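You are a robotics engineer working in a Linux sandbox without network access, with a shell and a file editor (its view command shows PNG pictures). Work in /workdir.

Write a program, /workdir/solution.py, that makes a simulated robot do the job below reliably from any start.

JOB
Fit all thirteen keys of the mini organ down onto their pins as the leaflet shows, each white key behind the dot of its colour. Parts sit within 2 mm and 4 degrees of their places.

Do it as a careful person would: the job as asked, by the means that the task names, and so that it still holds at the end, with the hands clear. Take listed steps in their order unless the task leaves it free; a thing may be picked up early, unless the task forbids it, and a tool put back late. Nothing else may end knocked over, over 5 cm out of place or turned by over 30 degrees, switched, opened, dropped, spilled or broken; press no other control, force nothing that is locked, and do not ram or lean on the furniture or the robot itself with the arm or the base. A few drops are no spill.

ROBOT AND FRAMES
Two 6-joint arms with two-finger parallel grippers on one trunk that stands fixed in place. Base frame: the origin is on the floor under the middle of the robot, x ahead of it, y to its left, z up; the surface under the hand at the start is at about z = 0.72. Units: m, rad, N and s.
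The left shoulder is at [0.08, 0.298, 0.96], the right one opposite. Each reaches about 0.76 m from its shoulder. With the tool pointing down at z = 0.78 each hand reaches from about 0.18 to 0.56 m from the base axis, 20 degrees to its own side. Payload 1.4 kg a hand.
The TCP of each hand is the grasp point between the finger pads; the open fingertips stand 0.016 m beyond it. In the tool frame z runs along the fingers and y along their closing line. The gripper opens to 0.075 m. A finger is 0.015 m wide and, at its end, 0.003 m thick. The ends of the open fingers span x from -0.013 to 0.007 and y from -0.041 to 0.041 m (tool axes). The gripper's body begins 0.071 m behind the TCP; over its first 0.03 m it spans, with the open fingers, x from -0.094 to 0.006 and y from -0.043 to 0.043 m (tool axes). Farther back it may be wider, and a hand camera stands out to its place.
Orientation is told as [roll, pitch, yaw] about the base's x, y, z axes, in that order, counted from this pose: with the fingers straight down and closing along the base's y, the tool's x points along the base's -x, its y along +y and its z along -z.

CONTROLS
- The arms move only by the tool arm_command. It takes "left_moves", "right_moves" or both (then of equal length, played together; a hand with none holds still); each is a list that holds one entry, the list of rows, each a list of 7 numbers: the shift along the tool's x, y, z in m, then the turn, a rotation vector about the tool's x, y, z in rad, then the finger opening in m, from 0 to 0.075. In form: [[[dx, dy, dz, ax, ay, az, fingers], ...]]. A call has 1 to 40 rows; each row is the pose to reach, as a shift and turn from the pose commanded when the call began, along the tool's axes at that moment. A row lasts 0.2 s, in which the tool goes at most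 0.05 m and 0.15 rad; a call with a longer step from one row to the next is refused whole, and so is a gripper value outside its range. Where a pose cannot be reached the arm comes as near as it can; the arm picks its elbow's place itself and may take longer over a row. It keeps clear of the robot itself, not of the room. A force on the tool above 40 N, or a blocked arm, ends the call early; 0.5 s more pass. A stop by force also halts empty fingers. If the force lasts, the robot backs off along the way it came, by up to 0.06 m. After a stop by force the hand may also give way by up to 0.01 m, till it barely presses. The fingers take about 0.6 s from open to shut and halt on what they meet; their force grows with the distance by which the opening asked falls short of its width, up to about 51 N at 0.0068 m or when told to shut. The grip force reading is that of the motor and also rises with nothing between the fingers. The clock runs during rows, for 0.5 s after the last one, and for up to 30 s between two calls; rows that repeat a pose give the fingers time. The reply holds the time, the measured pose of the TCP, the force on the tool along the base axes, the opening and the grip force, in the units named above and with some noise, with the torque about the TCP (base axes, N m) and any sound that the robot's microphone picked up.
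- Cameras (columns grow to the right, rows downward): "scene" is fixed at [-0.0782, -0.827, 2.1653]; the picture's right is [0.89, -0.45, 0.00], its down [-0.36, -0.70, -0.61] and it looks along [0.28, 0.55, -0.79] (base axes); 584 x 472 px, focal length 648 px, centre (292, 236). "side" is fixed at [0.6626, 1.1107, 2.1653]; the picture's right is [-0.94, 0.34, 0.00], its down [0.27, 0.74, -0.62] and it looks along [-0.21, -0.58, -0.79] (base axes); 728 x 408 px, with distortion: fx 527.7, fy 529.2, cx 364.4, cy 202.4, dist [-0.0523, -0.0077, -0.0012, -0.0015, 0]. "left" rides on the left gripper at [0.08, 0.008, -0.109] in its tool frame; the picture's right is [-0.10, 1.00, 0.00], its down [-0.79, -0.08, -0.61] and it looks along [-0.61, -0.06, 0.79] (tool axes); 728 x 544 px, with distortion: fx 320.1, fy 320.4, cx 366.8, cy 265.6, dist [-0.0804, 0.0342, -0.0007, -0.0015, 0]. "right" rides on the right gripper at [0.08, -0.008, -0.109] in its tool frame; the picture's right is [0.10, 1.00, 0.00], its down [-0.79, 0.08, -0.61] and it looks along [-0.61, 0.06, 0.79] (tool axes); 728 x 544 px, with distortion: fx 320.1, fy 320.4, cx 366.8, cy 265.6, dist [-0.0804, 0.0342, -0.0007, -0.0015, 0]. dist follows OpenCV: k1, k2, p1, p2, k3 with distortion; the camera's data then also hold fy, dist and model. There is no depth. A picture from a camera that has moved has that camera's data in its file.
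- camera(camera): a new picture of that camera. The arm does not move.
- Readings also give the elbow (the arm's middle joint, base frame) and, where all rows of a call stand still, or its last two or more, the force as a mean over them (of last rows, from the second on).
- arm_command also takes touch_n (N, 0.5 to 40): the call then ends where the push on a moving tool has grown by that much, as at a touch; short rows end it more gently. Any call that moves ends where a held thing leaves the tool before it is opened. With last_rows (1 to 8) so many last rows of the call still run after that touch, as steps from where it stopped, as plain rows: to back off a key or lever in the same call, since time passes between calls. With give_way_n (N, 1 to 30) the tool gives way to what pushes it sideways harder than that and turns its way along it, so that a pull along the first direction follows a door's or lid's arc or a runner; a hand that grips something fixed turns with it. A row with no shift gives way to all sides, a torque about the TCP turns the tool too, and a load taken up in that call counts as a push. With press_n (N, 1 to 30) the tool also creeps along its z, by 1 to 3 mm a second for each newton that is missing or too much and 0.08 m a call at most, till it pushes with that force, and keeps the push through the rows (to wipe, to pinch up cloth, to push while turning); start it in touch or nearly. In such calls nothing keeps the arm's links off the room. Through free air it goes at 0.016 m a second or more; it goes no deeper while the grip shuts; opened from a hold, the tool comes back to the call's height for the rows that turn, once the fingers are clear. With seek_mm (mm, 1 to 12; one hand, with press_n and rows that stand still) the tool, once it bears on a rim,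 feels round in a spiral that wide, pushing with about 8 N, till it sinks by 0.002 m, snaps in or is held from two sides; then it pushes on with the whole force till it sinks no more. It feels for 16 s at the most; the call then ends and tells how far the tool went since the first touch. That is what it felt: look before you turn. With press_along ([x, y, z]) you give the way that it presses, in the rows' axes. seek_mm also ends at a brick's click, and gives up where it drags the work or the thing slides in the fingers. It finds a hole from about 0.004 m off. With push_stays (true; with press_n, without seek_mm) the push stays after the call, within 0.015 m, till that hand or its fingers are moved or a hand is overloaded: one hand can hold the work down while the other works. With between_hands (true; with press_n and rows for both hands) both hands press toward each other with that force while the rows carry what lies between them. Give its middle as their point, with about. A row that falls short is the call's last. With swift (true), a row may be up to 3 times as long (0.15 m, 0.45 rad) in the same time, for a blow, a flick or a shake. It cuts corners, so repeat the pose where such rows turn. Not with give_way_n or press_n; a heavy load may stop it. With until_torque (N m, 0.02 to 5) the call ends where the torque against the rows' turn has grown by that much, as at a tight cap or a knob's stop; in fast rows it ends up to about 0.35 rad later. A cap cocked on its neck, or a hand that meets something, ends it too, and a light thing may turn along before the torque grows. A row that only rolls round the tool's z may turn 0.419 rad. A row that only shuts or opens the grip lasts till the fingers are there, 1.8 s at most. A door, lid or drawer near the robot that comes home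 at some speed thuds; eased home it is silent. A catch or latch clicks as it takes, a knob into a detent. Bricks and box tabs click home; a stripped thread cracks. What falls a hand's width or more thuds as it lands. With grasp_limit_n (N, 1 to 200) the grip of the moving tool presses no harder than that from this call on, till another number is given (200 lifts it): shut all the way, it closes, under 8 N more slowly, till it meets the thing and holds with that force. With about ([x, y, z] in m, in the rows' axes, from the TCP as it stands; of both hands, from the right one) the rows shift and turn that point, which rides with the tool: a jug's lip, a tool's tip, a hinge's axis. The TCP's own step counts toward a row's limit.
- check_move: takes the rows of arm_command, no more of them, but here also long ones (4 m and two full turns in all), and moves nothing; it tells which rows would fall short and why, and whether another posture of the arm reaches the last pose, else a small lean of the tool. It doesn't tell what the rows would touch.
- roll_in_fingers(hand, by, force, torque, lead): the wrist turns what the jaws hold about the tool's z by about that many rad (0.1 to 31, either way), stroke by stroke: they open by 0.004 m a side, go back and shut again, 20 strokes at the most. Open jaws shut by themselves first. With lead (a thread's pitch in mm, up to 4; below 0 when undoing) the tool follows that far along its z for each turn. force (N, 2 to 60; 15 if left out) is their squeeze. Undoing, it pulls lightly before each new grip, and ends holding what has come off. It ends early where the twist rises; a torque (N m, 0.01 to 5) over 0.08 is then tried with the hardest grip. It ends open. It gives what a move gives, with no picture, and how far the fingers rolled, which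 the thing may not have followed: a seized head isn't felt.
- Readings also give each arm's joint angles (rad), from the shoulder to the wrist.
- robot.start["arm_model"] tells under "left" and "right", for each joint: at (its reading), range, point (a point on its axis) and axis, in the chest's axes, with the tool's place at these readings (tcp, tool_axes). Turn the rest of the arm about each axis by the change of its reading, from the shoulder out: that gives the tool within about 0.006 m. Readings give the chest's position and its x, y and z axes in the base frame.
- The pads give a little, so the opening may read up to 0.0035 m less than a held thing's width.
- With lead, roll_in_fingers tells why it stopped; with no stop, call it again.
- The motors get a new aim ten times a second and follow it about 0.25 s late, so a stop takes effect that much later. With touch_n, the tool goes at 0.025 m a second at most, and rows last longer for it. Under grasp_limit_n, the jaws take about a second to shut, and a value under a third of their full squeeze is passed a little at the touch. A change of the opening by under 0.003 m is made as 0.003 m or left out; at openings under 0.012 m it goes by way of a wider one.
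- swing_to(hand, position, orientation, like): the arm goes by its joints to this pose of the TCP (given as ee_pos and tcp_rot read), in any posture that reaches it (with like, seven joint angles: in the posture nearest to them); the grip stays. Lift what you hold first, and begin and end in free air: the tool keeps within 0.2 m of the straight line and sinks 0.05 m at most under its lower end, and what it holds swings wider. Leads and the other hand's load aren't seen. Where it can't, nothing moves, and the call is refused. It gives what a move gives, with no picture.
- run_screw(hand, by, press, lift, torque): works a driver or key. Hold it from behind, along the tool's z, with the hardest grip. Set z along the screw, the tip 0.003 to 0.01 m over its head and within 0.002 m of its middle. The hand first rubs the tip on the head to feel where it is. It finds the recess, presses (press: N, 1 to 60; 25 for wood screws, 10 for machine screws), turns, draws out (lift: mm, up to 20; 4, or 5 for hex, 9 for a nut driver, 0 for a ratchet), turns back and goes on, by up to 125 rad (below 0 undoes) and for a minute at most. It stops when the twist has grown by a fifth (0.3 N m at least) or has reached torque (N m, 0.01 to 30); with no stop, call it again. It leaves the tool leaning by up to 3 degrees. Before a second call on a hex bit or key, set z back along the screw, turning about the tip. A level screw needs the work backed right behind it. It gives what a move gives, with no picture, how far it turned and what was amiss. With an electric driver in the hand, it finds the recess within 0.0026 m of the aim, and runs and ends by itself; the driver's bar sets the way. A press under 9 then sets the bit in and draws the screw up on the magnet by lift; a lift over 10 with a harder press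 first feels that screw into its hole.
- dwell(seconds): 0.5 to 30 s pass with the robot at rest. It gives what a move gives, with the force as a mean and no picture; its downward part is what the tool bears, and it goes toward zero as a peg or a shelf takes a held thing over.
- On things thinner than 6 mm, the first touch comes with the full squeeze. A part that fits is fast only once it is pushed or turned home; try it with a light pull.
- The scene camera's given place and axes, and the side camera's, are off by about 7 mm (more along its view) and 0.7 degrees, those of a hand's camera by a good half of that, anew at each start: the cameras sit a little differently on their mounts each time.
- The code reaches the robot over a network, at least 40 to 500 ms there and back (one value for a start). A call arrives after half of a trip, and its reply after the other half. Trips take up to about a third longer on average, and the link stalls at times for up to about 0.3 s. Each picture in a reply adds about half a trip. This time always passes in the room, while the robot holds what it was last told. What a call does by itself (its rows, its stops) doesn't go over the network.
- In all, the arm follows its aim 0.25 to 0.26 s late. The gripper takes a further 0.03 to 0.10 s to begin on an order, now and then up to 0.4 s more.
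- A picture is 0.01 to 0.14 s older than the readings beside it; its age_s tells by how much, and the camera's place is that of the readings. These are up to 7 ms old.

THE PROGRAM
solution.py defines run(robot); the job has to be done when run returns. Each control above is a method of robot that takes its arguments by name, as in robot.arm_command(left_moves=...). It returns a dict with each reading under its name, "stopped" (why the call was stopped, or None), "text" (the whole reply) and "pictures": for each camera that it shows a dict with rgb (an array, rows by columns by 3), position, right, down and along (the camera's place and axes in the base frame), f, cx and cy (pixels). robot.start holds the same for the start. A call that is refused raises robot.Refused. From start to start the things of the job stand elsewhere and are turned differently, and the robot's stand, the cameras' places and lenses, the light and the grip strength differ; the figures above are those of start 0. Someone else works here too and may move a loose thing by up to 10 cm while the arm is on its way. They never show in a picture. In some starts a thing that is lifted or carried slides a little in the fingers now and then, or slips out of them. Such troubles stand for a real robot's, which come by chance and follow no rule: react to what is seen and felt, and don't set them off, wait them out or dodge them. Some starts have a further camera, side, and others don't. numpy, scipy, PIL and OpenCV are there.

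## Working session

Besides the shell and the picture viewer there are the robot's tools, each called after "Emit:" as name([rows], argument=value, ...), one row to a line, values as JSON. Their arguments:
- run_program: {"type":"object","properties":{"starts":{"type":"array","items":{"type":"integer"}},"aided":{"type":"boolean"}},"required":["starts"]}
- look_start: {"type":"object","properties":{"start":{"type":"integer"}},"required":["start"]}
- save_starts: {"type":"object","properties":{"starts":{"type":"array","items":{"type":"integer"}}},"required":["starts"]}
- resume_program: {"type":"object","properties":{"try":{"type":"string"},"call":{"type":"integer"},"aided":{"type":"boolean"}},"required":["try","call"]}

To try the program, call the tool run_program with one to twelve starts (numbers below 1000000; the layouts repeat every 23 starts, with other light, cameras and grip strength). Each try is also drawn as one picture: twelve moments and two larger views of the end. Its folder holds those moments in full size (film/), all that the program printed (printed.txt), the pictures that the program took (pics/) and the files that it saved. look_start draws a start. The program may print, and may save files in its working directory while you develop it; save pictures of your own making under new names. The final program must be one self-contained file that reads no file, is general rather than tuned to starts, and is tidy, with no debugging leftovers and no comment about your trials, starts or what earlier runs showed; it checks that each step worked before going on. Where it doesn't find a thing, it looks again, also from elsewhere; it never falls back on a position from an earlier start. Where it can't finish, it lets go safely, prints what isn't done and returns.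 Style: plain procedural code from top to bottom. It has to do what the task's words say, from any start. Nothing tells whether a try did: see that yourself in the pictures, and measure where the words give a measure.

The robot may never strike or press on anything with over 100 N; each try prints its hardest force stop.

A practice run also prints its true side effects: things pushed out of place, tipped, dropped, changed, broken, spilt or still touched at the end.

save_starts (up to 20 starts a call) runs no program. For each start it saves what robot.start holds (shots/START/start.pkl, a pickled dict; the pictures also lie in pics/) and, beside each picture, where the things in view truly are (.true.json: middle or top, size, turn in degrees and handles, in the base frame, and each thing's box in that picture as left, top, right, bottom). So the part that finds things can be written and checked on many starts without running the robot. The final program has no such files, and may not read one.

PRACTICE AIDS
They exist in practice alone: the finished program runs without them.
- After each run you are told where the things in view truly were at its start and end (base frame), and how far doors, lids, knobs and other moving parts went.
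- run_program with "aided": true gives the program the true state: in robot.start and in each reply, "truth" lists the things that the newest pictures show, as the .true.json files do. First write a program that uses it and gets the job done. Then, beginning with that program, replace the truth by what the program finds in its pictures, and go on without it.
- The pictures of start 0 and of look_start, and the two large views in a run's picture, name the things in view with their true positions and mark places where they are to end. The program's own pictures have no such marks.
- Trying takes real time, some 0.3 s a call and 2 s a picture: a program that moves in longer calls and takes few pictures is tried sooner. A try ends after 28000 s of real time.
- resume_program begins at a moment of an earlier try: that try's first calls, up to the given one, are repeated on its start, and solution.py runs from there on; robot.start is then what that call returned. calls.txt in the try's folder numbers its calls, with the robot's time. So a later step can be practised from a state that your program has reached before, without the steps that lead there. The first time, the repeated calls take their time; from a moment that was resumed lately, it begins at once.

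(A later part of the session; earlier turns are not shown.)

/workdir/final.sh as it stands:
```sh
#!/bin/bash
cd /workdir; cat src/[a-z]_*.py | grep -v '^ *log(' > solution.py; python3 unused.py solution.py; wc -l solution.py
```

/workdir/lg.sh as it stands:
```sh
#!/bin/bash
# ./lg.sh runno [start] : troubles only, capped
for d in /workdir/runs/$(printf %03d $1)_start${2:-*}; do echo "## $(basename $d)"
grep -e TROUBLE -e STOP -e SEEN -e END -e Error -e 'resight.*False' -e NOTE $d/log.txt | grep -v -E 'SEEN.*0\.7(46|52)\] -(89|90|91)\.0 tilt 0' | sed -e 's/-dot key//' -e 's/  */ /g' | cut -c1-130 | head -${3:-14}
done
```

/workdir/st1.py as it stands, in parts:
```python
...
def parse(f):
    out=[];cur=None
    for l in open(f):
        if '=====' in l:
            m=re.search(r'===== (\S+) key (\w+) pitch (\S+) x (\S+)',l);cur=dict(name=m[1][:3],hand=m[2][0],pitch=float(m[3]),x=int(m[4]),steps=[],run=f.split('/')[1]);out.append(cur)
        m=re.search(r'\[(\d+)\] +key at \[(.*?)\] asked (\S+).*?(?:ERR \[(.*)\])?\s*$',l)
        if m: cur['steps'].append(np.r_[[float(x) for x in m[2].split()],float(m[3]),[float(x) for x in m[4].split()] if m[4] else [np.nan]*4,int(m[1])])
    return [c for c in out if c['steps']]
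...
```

Emit:
run_program(starts=[112,113,114,115,116,117,118,119,120,121,122,123], aided=true)

```text
start 112: the program ran to its end; ended at 733 s after 520 calls; force stops 0; side effects: none; picture: runs/042_start112/film.png
truly, at the start (base frame, m): red-dot key middle [0.295, 0.206, 0.73], turned -58.0 degrees; orange-dot key middle [0.516, -0.214, 0.73], turned -96.0 degrees; yellow-dot key middle [0.504, 0.121, 0.73], turned -80.0 degrees; green-dot key middle [0.323, -0.316, 0.73], turned -86.0 degrees; blue-dot key middle [0.336, -0.251, 0.73], turned -85.0 degrees; purple-dot key middle [0.515, 0.188, 0.73], turned -100.0 degrees; pink-dot key middle [0.506, -0.307, 0.73], turned -94.0 degrees; black-dot key middle [0.305, 0.11, 0.73], turned -89.0 degrees; sharp key middle [0.276, 0.048, 0.736], turned -77.0 degrees; sharp key middle [0.261, -0.004, 0.736], turned -101.0 degrees; sharp key middle [0.267, -0.052, 0.736], turned -105.0 degrees; sharp key middle [0.291, -0.109, 0.736], turned -94.0 degrees; sharp key middle [0.264, -0.178, 0.736], turned -126.0 degrees; key frame middle [0.472, -0.05, 0.736], turned -90.0 degrees; album tin middle [0.298, 0.355, 0.728], turned -6.0 degrees; leaflet middle [0.717, -0.129, 0.853], turned -85.0 degrees
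truly, at the end (base frame, m): red-dot key middle [0.456, 0.032, 0.746], turned -90.0 degrees; orange-dot key middle [0.456, 0.009, 0.746], turned -90.0 degrees; yellow-dot key middle [0.455, -0.015, 0.746], turned -90.0 degrees; green-dot key middle [0.455, -0.038, 0.746], turned -90.0 degrees; blue-dot key middle [0.455, -0.061, 0.746], turned -90.0 degrees; purple-dot key middle [0.455, -0.085, 0.746], turned -90.0 degrees; pink-dot key middle [0.455, -0.108, 0.746], turned -90.0 degrees; black-dot key middle [0.455, -0.132, 0.746], turned -90.0 degrees; sharp key middle [0.48, 0.023, 0.752], turned -90.0 degrees; sharp key middle [0.481, -0.005, 0.752], turned -90.0 degrees; sharp key middle [0.481, -0.047, 0.752], turned -90.0 degrees; sharp key middle [0.481, -0.074, 0.752], turned -90.0 degrees; sharp key middle [0.481, -0.1, 0.752], turned -90.0 degrees; album tin middle [0.298, 0.355, 0.728], turned -6.0 degrees; badge box middle [0.413, 0.355, 0.728], turned 7.0 degrees; demo tape box middle [0.528, 0.37, 0.728], turned -2.0 degrees
truly, parts that move: brown mailer right inner wall turns from 90 (shut) to 0 (open) degrees: 0 at the start, 0 to 0 on the way, 0 at the end
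Going back a step: the sharp key is not where it was.
All thirteen keys are down on their pins.

start 113: the program ran to its end; ended at 652 s after 482 calls; force stops 0; side effects: none; picture: runs/042_start113/film.png
truly, at the start (base frame, m): red-dot key middle [0.395, 0.459, 0.73], turned -55.0 degrees; orange-dot key middle [0.525, -0.018, 0.73], turned -91.0 degrees; yellow-dot key middle [0.488, 0.317, 0.73], turned -113.0 degrees; green-dot key middle [0.338, -0.102, 0.73], turned -119.0 degrees; blue-dot key middle [0.335, -0.02, 0.73], turned -92.0 degrees; purple-dot key middle [0.539, 0.433, 0.73], turned -61.0 degrees; pink-dot key middle [0.5, -0.111, 0.73], turned -116.0 degrees; black-dot key middle [0.337, 0.32, 0.73], turned 72.0 degrees; sharp key middle [0.31, 0.243, 0.736], turned -84.0 degrees; sharp key middle [0.328, 0.186, 0.736], turned -93.0 degrees; sharp key middle [0.315, 0.151, 0.736], turned -95.0 degrees; sharp key middle [0.309, 0.115, 0.736], turned -91.0 degrees; sharp key middle [0.336, 0.076, 0.736], turned -99.0 degrees; key frame middle [0.522, 0.15, 0.736], turned -90.0 degrees; album tin middle [0.348, 0.555, 0.728], turned -6.0 degrees; badge box middle [0.463, 0.555, 0.728], turned 7.0 degrees
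truly, at the end (base frame, m): red-dot key middle [0.506, 0.232, 0.746], turned -90.0 degrees; orange-dot key middle [0.506, 0.209, 0.746], turned -90.0 degrees; yellow-dot key middle [0.505, 0.185, 0.746], turned -90.0 degrees; green-dot key middle [0.505, 0.162, 0.746], turned -90.0 degrees; blue-dot key middle [0.505, 0.138, 0.746], turned -90.0 degrees; purple-dot key middle [0.505, 0.115, 0.746], turned -90.0 degrees; pink-dot key middle [0.505, 0.091, 0.746], turned -90.0 degrees; black-dot key middle [0.505, 0.067, 0.746], turned -90.0 degrees; sharp key middle [0.531, 0.223, 0.752], turned -90.0 degrees; sharp key middle [0.531, 0.194, 0.752], turned -90.0 degrees; sharp key middle [0.53, 0.153, 0.752], turned -91.0 degrees; sharp key middle [0.53, 0.126, 0.752], turned -90.0 degrees; sharp key middle [0.531, 0.1, 0.752], turned -90.0 degrees; album tin middle [0.348, 0.555, 0.728], turned -6.0 degrees; badge box middle [0.463, 0.555, 0.728], turned 7.0 degrees; brown mailer right inner wall middle [0.423, 0.681, 0.721], turned to 0.0 degrees (shut 90.0, open 0.0)
truly, parts that move: brown mailer right inner wall turns from 90 (shut) to 0 (open) degrees: 0 at the start, 0 to 0 on the way, 0 at the end
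All thirteen keys are down on their pins.

start 114: the program ran to its end; ended at 621 s after 471 calls; force stops 0; side effects: none; picture: runs/042_start114/film.png
truly, at the start (base frame, m): red-dot key middle [0.322, 0.387, 0.73], turned -104.0 degrees; orange-dot key middle [0.51, -0.048, 0.73], turned -93.0 degrees; yellow-dot key middle [0.515, 0.264, 0.73], turned -95.0 degrees; green-dot key middle [0.34, -0.15, 0.73], turned -84.0 degrees; blue-dot key middle [0.342, -0.055, 0.73], turned -75.0 degrees; purple-dot key middle [0.486, 0.395, 0.73], turned -58.0 degrees; pink-dot key middle [0.52, -0.161, 0.73], turned -69.0 degrees; black-dot key middle [0.305, 0.269, 0.73], turned -90.0 degrees; sharp key middle [0.287, 0.208, 0.736], turned -70.0 degrees; sharp key middle [0.276, 0.134, 0.736], turned -84.0 degrees; sharp key middle [0.274, 0.097, 0.736], turned -88.0 degrees; sharp key middle [0.276, 0.052, 0.736], turned -99.0 degrees; sharp key middle [0.266, 0.006, 0.736], turned -96.0 degrees; key frame middle [0.472, 0.1, 0.736], turned -90.0 degrees; album tin middle [0.298, 0.505, 0.728], turned -6.0 degrees
truly, at the end (base frame, m): red-dot key middle [0.455, 0.182, 0.746], turned -90.0 degrees; orange-dot key middle [0.455, 0.159, 0.746], turned -90.0 degrees; yellow-dot key middle [0.455, 0.135, 0.746], turned -90.0 degrees; green-dot key middle [0.455, 0.112, 0.746], turned -90.0 degrees; blue-dot key middle [0.455, 0.088, 0.746], turned -90.0 degrees; purple-dot key middle [0.455, 0.065, 0.746], turned -90.0 degrees; pink-dot key middle [0.455, 0.041, 0.746], turned -90.0 degrees; black-dot key middle [0.456, 0.018, 0.746], turned -90.0 degrees; sharp key middle [0.481, 0.173, 0.752], turned -90.0 degrees; sharp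 key middle [0.481, 0.144, 0.752], turned -90.0 degrees; sharp key middle [0.48, 0.103, 0.752], turned -90.0 degrees; sharp key middle [0.481, 0.077, 0.752], turned -90.0 degrees; sharp key middle [0.48, 0.05, 0.752], turned -90.0 degrees; album tin middle [0.298, 0.505, 0.728], turned -6.0 degrees; badge box middle [0.413, 0.505, 0.728], turned 7.0 degrees; brown mailer right inner wall middle [0.373, 0.631, 0.721], turned to 0.0 degrees (shut 90.0, open 0.0)
truly, parts that move: brown mailer right inner wall turns from 90 (shut) to 0 (open) degrees: 0 at the start, 0 to 0 on the way, 0 at the end
All thirteen keys are down on their pins.

start 115: the program ran to its end; ended at 667 s after 494 calls; force stops 0; side effects: none; picture: runs/042_start115/film.png
truly, at the start (base frame, m): red-dot key middle [0.345, 0.41, 0.73], turned -109.0 degrees; orange-dot key middle [0.476, -0.039, 0.73], turned -92.0 degrees; yellow-dot key middle [0.459, 0.322, 0.73], turned -103.0 degrees; green-dot key middle [0.269, -0.131, 0.73], turned 77.0 degrees; blue-dot key middle [0.289, -0.035, 0.73], turned -90.0 degrees; purple-dot key middle [0.538, 0.383, 0.73], turned -85.0 degrees; pink-dot key middle [0.471, -0.119, 0.73], turned -86.0 degrees; black-dot key middle [0.249, 0.3, 0.73], turned -93.0 degrees; sharp key middle [0.245, 0.242, 0.736], turned -83.0 degrees; sharp key middle [0.226, 0.196, 0.736], turned -101.0 degrees; sharp key middle [0.23, 0.149, 0.736], turned -83.0 degrees; sharp key middle [0.244, 0.102, 0.736], turned -90.0 degrees; sharp key middle [0.251, 0.026, 0.736], turned -53.0 degrees; key frame middle [0.422, 0.15, 0.736], turned -90.0 degrees; badge box middle [0.363, 0.555, 0.728], turned 7.0 degrees; album tin middle [0.248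, 0.555, 0.728], turned -6.0 degrees
truly, at the end (base frame, m): red-dot key middle [0.405, 0.232, 0.746], turned -90.0 degrees; orange-dot key middle [0.405, 0.209, 0.746], turned -90.0 degrees; yellow-dot key middle [0.405, 0.185, 0.746], turned -90.0 degrees; green-dot key middle [0.405, 0.162, 0.746], turned -90.0 degrees; blue-dot key middle [0.405, 0.138, 0.746], turned -90.0 degrees; purple-dot key middle [0.405, 0.115, 0.746], turned -90.0 degrees; pink-dot key middle [0.405, 0.091, 0.746], turned -90.0 degrees; black-dot key middle [0.405, 0.068, 0.746], turned -90.0 degrees; sharp key middle [0.431, 0.223, 0.752], turned -90.0 degrees; sharp key middle [0.431, 0.194, 0.752], turned -89.0 degrees; sharp key middle [0.431, 0.153, 0.752], turned -90.0 degrees; sharp key middle [0.431, 0.127, 0.752], turned -90.0 degrees; sharp key middle [0.43, 0.1, 0.752], turned -90.0 degrees; album tin middle [0.248, 0.555, 0.728], turned -6.0 degrees; badge box middle [0.363, 0.555, 0.728], turned 7.0 degrees; demo tape box middle [0.478, 0.57, 0.728], turned -2.0 degrees
truly, parts that move: brown mailer right inner wall turns from 90 (shut) to 0 (open) degrees: 0 at the start, 0 to 0 on the way, 0 at the end
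Going back a step: the red-dot key is not where it was.
All thirteen keys are down on their pins.

start 116: the program ran to its end; ended at 830 s after 579 calls; force stops 0; side effects: none; picture: runs/042_start116/film.png
truly, at the start (base frame, m): red-dot key middle [0.305, 0.306, 0.73], turned -87.0 degrees; orange-dot key middle [0.504, -0.108, 0.73], turned -92.0 degrees; yellow-dot key middle [0.483, 0.213, 0.73], turned -102.0 degrees; green-dot key middle [0.287, -0.226, 0.73], turned -101.0 degrees; blue-dot key middle [0.34, -0.137, 0.73], turned -87.0 degrees; purple-dot key middle [0.511, 0.306, 0.73], turned -59.0 degrees; pink-dot key middle [0.482, -0.213, 0.73], turned -107.0 degrees; black-dot key middle [0.316, 0.219, 0.73], turned -107.0 degrees; sharp key middle [0.264, 0.136, 0.736], turned -89.0 degrees; sharp key middle [0.287, 0.105, 0.736], turned -90.0 degrees; sharp key middle [0.278, 0.054, 0.736], turned -83.0 degrees; sharp key middle [0.289, 0.011, 0.736], turned -92.0 degrees; sharp key middle [0.313, -0.068, 0.736], turned 36.0 degrees; key frame middle [0.472, 0.05, 0.736], turned -90.0 degrees; album tin middle [0.298, 0.455, 0.728], turned -6.0 degrees; leaflet middle [0.704, -0.013, 0.853], turned -92.0 degrees
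truly, at the end (base frame, m): red-dot key middle [0.455, 0.133, 0.746], turned -90.0 degrees; orange-dot key middle [0.455, 0.109, 0.746], turned -90.0 degrees; yellow-dot key middle [0.455, 0.085, 0.746], turned -90.0 degrees; green-dot key middle [0.455, 0.062, 0.746], turned -90.0 degrees; blue-dot key middle [0.455, 0.038, 0.746], turned -90.0 degrees; purple-dot key middle [0.455, 0.015, 0.746], turned -90.0 degrees; pink-dot key middle [0.455, -0.009, 0.746], turned -90.0 degrees; black-dot key middle [0.455, -0.032, 0.746], turned -90.0 degrees; sharp key middle [0.481, 0.123, 0.752], turned -90.0 degrees; sharp key middle [0.481, 0.095, 0.752], turned -90.0 degrees; sharp key middle [0.481, 0.053, 0.752], turned -89.0 degrees; sharp key middle [0.481, 0.026, 0.752], turned -90.0 degrees; sharp key middle [0.481, 0.0, 0.752], turned -90.0 degrees; album tin middle [0.298, 0.455, 0.728], turned -6.0 degrees; badge box middle [0.413, 0.455, 0.728], turned 7.0 degrees; brown mailer right inner wall middle [0.373, 0.581, 0.721], turned to 0.0 degrees (shut 90.0, open 0.0)
truly, parts that move: brown mailer right inner wall turns from 90 (shut) to 0 (open) degrees: 0 at the start, 0 to 0 on the way, 0 at the end
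All thirteen keys are down on their pins.

start 117: the program ran to its end; ended at 751 s after 514 calls; force stops 0; side effects: none; picture: runs/042_start117/film.png
truly, at the start (base frame, m): red-dot key middle [0.386, 0.363, 0.73], turned -69.0 degrees; orange-dot key middle [0.565, -0.101, 0.73], turned -107.0 degrees; yellow-dot key middle [0.518, 0.268, 0.73], turned -87.0 degrees; green-dot key middle [0.336, -0.178, 0.73], turned -92.0 degrees; blue-dot key middle [0.371, -0.101, 0.73], turned -89.0 degrees; purple-dot key middle [0.538, 0.361, 0.73], turned -78.0 degrees; pink-dot key middle [0.62, -0.167, 0.73], turned -90.0 degrees; black-dot key middle [0.362, 0.281, 0.73], turned -72.0 degrees; sharp key middle [0.329, 0.193, 0.736], turned -86.0 degrees; sharp key middle [0.348, 0.137, 0.736], turned -83.0 degrees; sharp key middle [0.31, 0.082, 0.736], turned -89.0 degrees; sharp key middle [0.359, 0.051, 0.736], turned -89.0 degrees; sharp key middle [0.367, -0.031, 0.736], turned -40.0 degrees; key frame middle [0.522, 0.1, 0.736], turned -90.0 degrees; album tin middle [0.348, 0.505, 0.728], turned -6.0 degrees
truly, at the end (base frame, m): red-dot key middle [0.505, 0.182, 0.746], turned -90.0 degrees; orange-dot key middle [0.505, 0.159, 0.746], turned -90.0 degrees; yellow-dot key middle [0.505, 0.135, 0.746], turned -90.0 degrees; green-dot key middle [0.506, 0.112, 0.746], turned -90.0 degrees; blue-dot key middle [0.505, 0.088, 0.746], turned -90.0 degrees; purple-dot key middle [0.506, 0.065, 0.746], turned -90.0 degrees; pink-dot key middle [0.506, 0.042, 0.746], turned -90.0 degrees; black-dot key middle [0.505, 0.018, 0.746], turned -90.0 degrees; sharp key middle [0.531, 0.173, 0.752], turned -90.0 degrees; sharp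 key middle [0.531, 0.144, 0.752], turned -91.0 degrees; sharp key middle [0.531, 0.103, 0.752], turned -90.0 degrees; sharp key middle [0.531, 0.077, 0.752], turned -90.0 degrees; sharp key middle [0.53, 0.05, 0.752], turned -90.0 degrees; album tin middle [0.348, 0.505, 0.728], turned -6.0 degrees; badge box middle [0.463, 0.505, 0.728], turned 7.0 degrees; brown mailer right inner wall middle [0.423, 0.631, 0.721], turned to 0.0 degrees (shut 90.0, open 0.0)
truly, parts that move: brown mailer right inner wall turns from 90 (shut) to 0 (open) degrees: 0 at the start, 0 to 0 on the way, 0 at the end
All thirteen keys are down on their pins.

start 118: the program ran to its end; ended at 951 s after 518 calls; force stops 0; side effects: none; picture: runs/042_start118/film.png
truly, at the start (base frame, m): red-dot key middle [0.445, 0.318, 0.73], turned 87.0 degrees; orange-dot key middle [0.554, -0.2, 0.73], turned -118.0 degrees; yellow-dot key middle [0.491, 0.151, 0.73], turned -89.0 degrees; green-dot key middle [0.355, -0.255, 0.73], turned -84.0 degrees; blue-dot key middle [0.385, -0.201, 0.73], turned -93.0 degrees; purple-dot key middle [0.563, 0.303, 0.73], turned 4.0 degrees; pink-dot key middle [0.561, -0.281, 0.73], turned -83.0 degrees; black-dot key middle [0.336, 0.153, 0.73], turned -98.0 degrees; sharp key middle [0.346, 0.097, 0.736], turned -83.0 degrees; sharp key middle [0.337, 0.054, 0.736], turned -77.0 degrees; sharp key middle [0.336, 0.015, 0.736], turned -91.0 degrees; sharp key middle [0.345, -0.041, 0.736], turned -58.0 degrees; sharp key middle [0.337, -0.125, 0.736], turned -55.0 degrees; key frame middle [0.522, 0.0, 0.736], turned -90.0 degrees
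truly, at the end (base frame, m): red-dot key middle [0.505, 0.082, 0.746], turned -90.0 degrees; orange-dot key middle [0.505, 0.059, 0.746], turned -90.0 degrees; yellow-dot key middle [0.506, 0.035, 0.746], turned -90.0 degrees; green-dot key middle [0.505, 0.012, 0.746], turned -90.0 degrees; blue-dot key middle [0.506, -0.012, 0.746], turned -90.0 degrees; purple-dot key middle [0.506, -0.035, 0.746], turned -90.0 degrees; pink-dot key middle [0.505, -0.059, 0.746], turned -90.0 degrees; black-dot key middle [0.505, -0.082, 0.746], turned -90.0 degrees; sharp key middle [0.53, 0.073, 0.752], turned -90.0 degrees; sharp key middle [0.531, 0.044, 0.752], turned -90.0 degrees; sharp key middle [0.531, 0.003, 0.752], turned -90.0 degrees; sharp key middle [0.531, -0.023, 0.752], turned -90.0 degrees; sharp key middle [0.531, -0.049, 0.752], turned -90.0 degrees; album tin middle [0.348, 0.405, 0.728], turned -6.0 degrees; badge box middle [0.463, 0.405, 0.728], turned 7.0 degrees; brown mailer right inner wall middle [0.423, 0.531, 0.721], turned to 0.0 degrees (shut 90.0, open 0.0)
truly, parts that move: brown mailer right inner wall turns from 90 (shut) to 0 (open) degrees: 0 at the start, 0 to 0 on the way, 0 at the end
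Going back a step: the yellow-dot key is not where it was.
All thirteen keys are down on their pins.

start 119: the program ran to its end; ended at 735 s after 498 calls; force stops 0; side effects: none; picture: runs/042_start119/film.png
truly, at the start (base frame, m): red-dot key middle [0.359, 0.337, 0.73], turned -77.0 degrees; orange-dot key middle [0.547, -0.056, 0.73], turned -103.0 degrees; yellow-dot key middle [0.565, 0.29, 0.73], turned -98.0 degrees; green-dot key middle [0.369, -0.16, 0.73], turned -101.0 degrees; blue-dot key middle [0.375, -0.097, 0.73], turned 81.0 degrees; purple-dot key middle [0.541, 0.385, 0.73], turned -113.0 degrees; pink-dot key middle [0.571, -0.143, 0.73], turned -80.0 degrees; black-dot key middle [0.363, 0.269, 0.73], turned -84.0 degrees; sharp key middle [0.344, 0.216, 0.736], turned -79.0 degrees; sharp key middle [0.339, 0.147, 0.736], turned -79.0 degrees; sharp key middle [0.313, 0.102, 0.736], turned -96.0 degrees; sharp key middle [0.321, 0.068, 0.736], turned -89.0 degrees; sharp key middle [0.333, -0.001, 0.736], turned 109.0 degrees; key frame middle [0.522, 0.1, 0.736], turned -90.0 degrees; album tin middle [0.348, 0.505, 0.728], turned -6.0 degrees; badge box middle [0.463, 0.505, 0.728], turned 7.0 degrees
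truly, at the end (base frame, m): red-dot key middle [0.505, 0.182, 0.746], turned -90.0 degrees; orange-dot key middle [0.506, 0.159, 0.746], turned -90.0 degrees; yellow-dot key middle [0.505, 0.135, 0.746], turned -90.0 degrees; green-dot key middle [0.506, 0.112, 0.746], turned -90.0 degrees; blue-dot key middle [0.506, 0.089, 0.746], turned -90.0 degrees; purple-dot key middle [0.505, 0.065, 0.746], turned -90.0 degrees; pink-dot key middle [0.505, 0.042, 0.746], turned -90.0 degrees; black-dot key middle [0.506, 0.018, 0.746], turned -90.0 degrees; sharp key middle [0.53, 0.173, 0.752], turned -90.0 degrees; sharp key middle [0.531, 0.144, 0.752], turned -90.0 degrees; sharp key middle [0.531, 0.103, 0.752], turned -90.0 degrees; sharp key middle [0.531, 0.077, 0.752], turned -90.0 degrees; sharp key middle [0.531, 0.05, 0.752], turned -90.0 degrees; album tin middle [0.348, 0.505, 0.728], turned -6.0 degrees; badge box middle [0.463, 0.505, 0.728], turned 7.0 degrees; brown mailer right inner wall middle [0.423, 0.631, 0.721], turned to 0.0 degrees (shut 90.0, open 0.0)
truly, parts that move: brown mailer right inner wall turns from 90 (shut) to 0 (open) degrees: 0 at the start, 0 to 0 on the way, 0 at the end
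All thirteen keys are down on their pins.

start 120: the program ran to its end; ended at 697 s after 494 calls; force stops 0; side effects: none; picture: runs/042_start120/film.png
truly, at the start (base frame, m): red-dot key middle [0.408, 0.223, 0.73], turned -82.0 degrees; orange-dot key middle [0.546, -0.223, 0.73], turned -95.0 degrees; yellow-dot key middle [0.511, 0.114, 0.73], turned -88.0 degrees; green-dot key middle [0.386, -0.314, 0.73], turned -74.0 degrees; blue-dot key middle [0.37, -0.243, 0.73], turned -89.0 degrees; purple-dot key middle [0.559, 0.238, 0.73], turned -110.0 degrees; pink-dot key middle [0.558, -0.276, 0.73], turned -91.0 degrees; black-dot key middle [0.36, 0.148, 0.73], turned -88.0 degrees; sharp key middle [0.326, 0.087, 0.736], turned -68.0 degrees; sharp key middle [0.309, 0.01, 0.736], turned -86.0 degrees; sharp key middle [0.346, -0.042, 0.736], turned -105.0 degrees; sharp key middle [0.328, -0.093, 0.736], turned -82.0 degrees; sharp key middle [0.342, -0.158, 0.736], turned 49.0 degrees; key frame middle [0.522, -0.05, 0.736], turned -90.0 degrees; album tin middle [0.348, 0.355, 0.728], turned -6.0 degrees; badge box middle [0.463, 0.355, 0.728], turned 7.0 degrees
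truly, at the end (base frame, m): red-dot key middle [0.506, 0.033, 0.746], turned -90.0 degrees; orange-dot key middle [0.506, 0.009, 0.746], turned -90.0 degrees; yellow-dot key middle [0.506, -0.015, 0.746], turned -90.0 degrees; green-dot key middle [0.505, -0.038, 0.746], turned -90.0 degrees; blue-dot key middle [0.505, -0.062, 0.746], turned -90.0 degrees; purple-dot key middle [0.505, -0.085, 0.746], turned -90.0 degrees; pink-dot key middle [0.505, -0.109, 0.746], turned -90.0 degrees; black-dot key middle [0.505, -0.132, 0.746], turned -90.0 degrees; sharp key middle [0.531, 0.023, 0.752], turned -90.0 degrees; sharp key middle [0.531, -0.006, 0.752], turned -90.0 degrees; sharp key middle [0.531, -0.047, 0.752], turned -90.0 degrees; sharp key middle [0.531, -0.074, 0.752], turned -90.0 degrees; sharp key middle [0.531, -0.099, 0.752], turned -90.0 degrees; album tin middle [0.348, 0.355, 0.728], turned -6.0 degrees; badge box middle [0.463, 0.355, 0.728], turned 7.0 degrees; brown mailer right inner wall middle [0.423, 0.481, 0.721], turned to 0.0 degrees (shut 90.0, open 0.0)
truly, parts that move: brown mailer right inner wall turns from 90 (shut) to 0 (open) degrees: 0 at the start, 0 to 0 on the way, 0 at the end
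Going back a step: the orange-dot key is not where it was.
All thirteen keys are down on their pins.

start 121: the program ran to its end; ended at 1049 s after 522 calls; force stops 0; side effects: none; picture: runs/042_start121/film.png
truly, at the start (base frame, m): red-dot key middle [0.541, 0.256, 0.73], turned -95.0 degrees; orange-dot key middle [0.635, -0.281, 0.73], turned -81.0 degrees; yellow-dot key middle [0.628, 0.103, 0.73], turned -83.0 degrees; green-dot key middle [0.48, -0.326, 0.73], turned -90.0 degrees; blue-dot key middle [0.473, -0.231, 0.73], turned -89.0 degrees; purple-dot key middle [0.648, 0.195, 0.73], turned -88.0 degrees; pink-dot key middle [0.649, -0.342, 0.73], turned -97.0 degrees; black-dot key middle [0.463, 0.107, 0.73], turned -99.0 degrees; sharp key middle [0.416, 0.031, 0.736], turned -89.0 degrees; sharp key middle [0.414, -0.016, 0.736], turned -91.0 degrees; sharp key middle [0.435, -0.063, 0.736], turned -82.0 degrees; sharp key middle [0.443, -0.107, 0.736], turned -97.0 degrees; sharp key middle [0.418, -0.149, 0.736], turned -85.0 degrees; album tin middle [0.448, 0.355, 0.728], turned -6.0 degrees; key frame middle [0.622, -0.05, 0.736], turned -90.0 degrees; badge box middle [0.563, 0.355, 0.728], turned 7.0 degrees
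truly, at the end (base frame, m): red-dot key middle [0.605, 0.032, 0.746], turned -90.0 degrees; orange-dot key middle [0.605, 0.009, 0.746], turned -90.0 degrees; yellow-dot key middle [0.606, -0.015, 0.746], turned -90.0 degrees; green-dot key middle [0.606, -0.038, 0.746], turned -90.0 degrees; blue-dot key middle [0.606, -0.062, 0.746], turned -90.0 degrees; purple-dot key middle [0.606, -0.085, 0.746], turned -90.0 degrees; pink-dot key middle [0.606, -0.109, 0.746], turned -90.0 degrees; black-dot key middle [0.606, -0.132, 0.746], turned -90.0 degrees; sharp key middle [0.631, 0.023, 0.752], turned -90.0 degrees; sharp key middle [0.631, -0.005, 0.752], turned -90.0 degrees; sharp key middle [0.631, -0.047, 0.752], turned -90.0 degrees; sharp key middle [0.631, -0.073, 0.752], turned -90.0 degrees; sharp key middle [0.631, -0.099, 0.752], turned -90.0 degrees; album tin middle [0.448, 0.355, 0.728], turned -6.0 degrees; brown mailer right front ear middle [0.426, 0.572, 0.721], turned to -0.0 degrees (shut 90.0, open 0.0); brown mailer right inner wall middle [0.523, 0.481, 0.721], turned to 0.0 degrees (shut 90.0, open 0.0)
truly, parts that move: brown mailer right front ear turns from 90 (shut) to 0 (open) degrees: -0 at the start, -0 to -0 on the way, -0 at the end; brown mailer right inner wall turns from 90 (shut) to 0 (open) degrees: 0 at the start, 0 to 0 on the way, 0 at the end
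All thirteen keys are down on their pins.

start 122: the program ran to its end; ended at 620 s after 485 calls; force stops 0; side effects: none; picture: runs/042_start122/film.png
truly, at the start (base frame, m): red-dot key middle [0.493, 0.433, 0.73], turned -92.0 degrees; orange-dot key middle [0.559, -0.063, 0.73], turned -90.0 degrees; yellow-dot key middle [0.521, 0.258, 0.73], turned -93.0 degrees; green-dot key middle [0.384, -0.131, 0.73], turned -116.0 degrees; blue-dot key middle [0.383, -0.048, 0.73], turned -81.0 degrees; purple-dot key middle [0.537, 0.346, 0.73], turned -101.0 degrees; pink-dot key middle [0.557, -0.149, 0.73], turned -103.0 degrees; black-dot key middle [0.334, 0.297, 0.73], turned -94.0 degrees; sharp key middle [0.382, 0.25, 0.736], turned -85.0 degrees; sharp key middle [0.353, 0.194, 0.736], turned -108.0 degrees; sharp key middle [0.321, 0.113, 0.736], turned -78.0 degrees; sharp key middle [0.334, 0.042, 0.736], turned -75.0 degrees; sharp key middle [0.354, -0.003, 0.736], turned -92.0 degrees; album tin middle [0.348, 0.505, 0.728], turned -6.0 degrees; badge box middle [0.463, 0.505, 0.728], turned 7.0 degrees; key frame middle [0.522, 0.1, 0.736], turned -90.0 degrees
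truly, at the end (base frame, m): red-dot key middle [0.506, 0.182, 0.746], turned -90.0 degrees; orange-dot key middle [0.506, 0.159, 0.746], turned -90.0 degrees; yellow-dot key middle [0.505, 0.135, 0.746], turned -90.0 degrees; green-dot key middle [0.506, 0.112, 0.746], turned -90.0 degrees; blue-dot key middle [0.505, 0.088, 0.746], turned -90.0 degrees; purple-dot key middle [0.505, 0.065, 0.746], turned -90.0 degrees; pink-dot key middle [0.506, 0.041, 0.746], turned -90.0 degrees; black-dot key middle [0.506, 0.018, 0.746], turned -90.0 degrees; sharp key middle [0.53, 0.173, 0.752], turned -90.0 degrees; sharp key middle [0.531, 0.144, 0.752], turned -90.0 degrees; sharp key middle [0.531, 0.103, 0.752], turned -90.0 degrees; sharp key middle [0.531, 0.076, 0.752], turned -90.0 degrees; sharp key middle [0.531, 0.05, 0.752], turned -90.0 degrees; album tin middle [0.348, 0.505, 0.728], turned -6.0 degrees; badge box middle [0.463, 0.505, 0.728], turned 7.0 degrees; brown mailer right inner wall middle [0.423, 0.631, 0.721], turned to 0.0 degrees (shut 90.0, open 0.0)
truly, parts that move: brown mailer right inner wall turns from 90 (shut) to 0 (open) degrees: 0 at the start, 0 to 0 on the way, 0 at the end
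All thirteen keys are down on their pins.

start 123: the program ran to its end; ended at 807 s after 598 calls; force stops 0; side effects: none; picture: runs/042_start123/film.png
truly, at the start (base frame, m): red-dot key middle [0.302, 0.312, 0.73], turned -104.0 degrees; orange-dot key middle [0.481, -0.107, 0.73], turned -81.0 degrees; yellow-dot key middle [0.504, 0.251, 0.73], turned -89.0 degrees; green-dot key middle [0.253, -0.209, 0.73], turned -92.0 degrees; blue-dot key middle [0.297, -0.123, 0.73], turned -92.0 degrees; purple-dot key middle [0.483, 0.31, 0.73], turned -99.0 degrees; pink-dot key middle [0.443, -0.183, 0.73], turned -84.0 degrees; black-dot key middle [0.246, 0.21, 0.73], turned -83.0 degrees; sharp key middle [0.235, 0.154, 0.736], turned -95.0 degrees; sharp key middle [0.243, 0.088, 0.736], turned -92.0 degrees; sharp key middle [0.21, 0.046, 0.736], turned -82.0 degrees; sharp key middle [0.228, 0.0, 0.736], turned -96.0 degrees; sharp key middle [0.211, -0.062, 0.736], turned -87.0 degrees; key frame middle [0.422, 0.05, 0.736], turned -90.0 degrees; badge box middle [0.363, 0.455, 0.728], turned 7.0 degrees; album tin middle [0.248, 0.455, 0.728], turned -6.0 degrees
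truly, at the end (base frame, m): red-dot key middle [0.405, 0.132, 0.746], turned -90.0 degrees; orange-dot key middle [0.405, 0.109, 0.746], turned -90.0 degrees; yellow-dot key middle [0.405, 0.085, 0.746], turned -90.0 degrees; green-dot key middle [0.405, 0.062, 0.746], turned -90.0 degrees; blue-dot key middle [0.405, 0.038, 0.746], turned -90.0 degrees; purple-dot key middle [0.405, 0.015, 0.746], turned -90.0 degrees; pink-dot key middle [0.405, -0.009, 0.746], turned -90.0 degrees; black-dot key middle [0.405, -0.032, 0.746], turned -90.0 degrees; sharp key middle [0.43, 0.123, 0.752], turned -90.0 degrees; sharp key middle [0.43, 0.094, 0.752], turned -90.0 degrees; sharp key middle [0.431, 0.052, 0.752], turned -90.0 degrees; sharp key middle [0.431, 0.026, 0.752], turned -90.0 degrees; sharp key middle [0.431, 0.0, 0.752], turned -90.0 degrees; album tin middle [0.248, 0.455, 0.728], turned -6.0 degrees; badge box middle [0.363, 0.455, 0.728], turned 7.0 degrees; brown mailer right inner wall middle [0.323, 0.581, 0.721], turned to 0.0 degrees (shut 90.0, open 0.0)
truly, parts that move: brown mailer right inner wall turns from 90 (shut) to 0 (open) degrees: 0 at the start, 0 to 0 on the way, 0 at the end
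Going back a step: stopped in row 4 (left hand): the held thing left the tool; the commanded pose is now the measured one.
All thirteen keys are down on their pins.
```

```bash
cd /workdir; ./final.sh >/dev/null; ./lg.sh 42 '*' 40 | grep -v -e blocked -e 'slid far' -e 'tilt [012] prev' -e 'NOTE fallen \[' | head -60; for d in runs/042*; do grep -c survey $d/log.txt | tr '\n' ' '; done
```

```text
## 042_start112
[355] resight sharp key False 0.12 9 [ 0.16 1.06 -0.01 -0.01 -0. -0.1 ]
[355] TROUBLE the sharp key is not where it was
[368] NOTE lies 0 [270.24 -13.15 719.73] [ -0.41 1.17 -12.46]
[520] END 13 seated 1096s
## 042_start113
[482] END 13 seated 1034s
## 042_start114
[471] END 13 seated 1038s
## 042_start115
[71] resight red False 0.16 18 [-4.25 -0.34 -1.16 -0. 0.04 -2.54]
[71] TROUBLE the red is not where it was
[83] NOTE lies 0 [253.66 444.36 721.31] [ 1.93 1.7 -19.24]
[494] END 13 seated 1148s
## 042_start116
[579] END 13 seated 1250s
## 042_start117
[514] END 13 seated 1211s
## 042_start118
[138] resight yellow False 0.38 35 [23.69 10.44 1.67 -0.02 0.1 1.82]
[138] TROUBLE the yellow is not where it was
[150] NOTE lies 0 [564.43 152.63 720.1 ] [ 0.27 -0.8 2.17]
[518] END 13 seated 1286s
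## 042_start119
[498] END 13 seated 1103s
## 042_start120
[103] resight orange False 0.52 59 [ 7.3 2.74 -0.5 -0.02 0.04 -0.27]
[103] TROUBLE the orange is not where it was
[115] NOTE lies 0 [ 560.8 -230.09 721.32] [ 0.69 -0.34 -5.89]
[494] END 13 seated 1093s
## 042_start121
[522] END 13 seated 1403s
## 042_start122
[485] END 13 seated 1029s
## 042_start123
[310] STOP stopped in row 4 (left hand): the held thing left the tool; the commanded pose is now the measured one
[310] TROUBLE stopped in row 4 (left hand): the held thing left the tool; the commanded pose is now the measured one
[313] SEEN black [0.248, 0.24, 0.731] 114.0 tilt 90 prev [246. 210. 730. -83. 0.]
[321] NOTE lies 3 [232.53 234.23 721.22] [ 2.21 0.44 11.4 ]
[321] ===== black left pitch 0.10 x 13 ('->', array([0.23, 0.27]), 72) NOTE fallen
[324] NOTE resight black True 0.81 65 [-0.89 0.48 0.54 -0.89 0.6 -0.23]
[326] NOTE resight black True 0.78 62 [-0.52 -0.14 0.25 -0.5 -0.05 -0.08]
[334] SEEN black [0.249, 0.273, 0.769] -151.0 tilt 91 prev [248. 240. 731. 114. 90.]
[339] ===== black left pitch -0.30 x 24 back NOTE fallen
[342] SEEN black [0.249, 0.272, 0.731] 164.0 tilt 90 prev [ 249. 273. 769. -151. 91.]
[342] NOTE resight black True 0.85 92 [ 2.26 -0.07 1.59 0.52 -0.2 -0.24]
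[344] NOTE resight black True 0.86 93 [ 0.48 0.58 -0.22 0.05 0.04 0.26]
[351] SEEN black [0.397, 0.015, 0.866] 90.0 tilt 46 prev [249. 272. 731. 164. 90.]
[354] NOTE passing 0.59 47 [ 1.25 1.72 2.01 -0.32 -1.13 0.12]
[356] NOTE passing 0.52 42 [-0.1 -0.01 -0.66 0.01 0.23 -0.02]
[598] END 13 seated 1267s
6 6 9 6 8 24 6 6 6 6 6 6 
```

```bash
cd /workdir && wc -l solution.py && python3 -c "import ast;ast.parse(open('solution.py').read());print('ok')" && grep -n "truth\|open(\|devhook\|log(" solution.py | head; md5sum solution.py; cp solution.py solution_c8a.py
```

```text
1826 solution.py
ok
396:    step = np.log(colour) - np.log(background)
629:    logs = np.log(profile + 6)
685:        view['logs'] = np.dstack([np.log(cv2.GaussianBlur(view['image'], (0, 0), 0.8) + 6), view['clear']])
847:    """Look at the frame from several sides to learn how the arm's readings differ from the truth."""
936:    top = np.log([colour_at(view, T, [(x + d, 0, 32.2) for d in (-4, 0, 4)]) for x in (-28, -12, 4, 20, 35)])
937:    top = top[~np.isnan(top[:, 0])] - np.log(colour_at(view, T, ring([0, 0, 0], 62, ANY, 40)[:, :3] / MM))
1023:    view['shades'] = np.log(cv2.GaussianBlur(view['image'], (0, 0), 1.2) + 4) @ SHADES
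ebdfc29c52e72e26b7d127a4a3d4f9d2  solution.py
```

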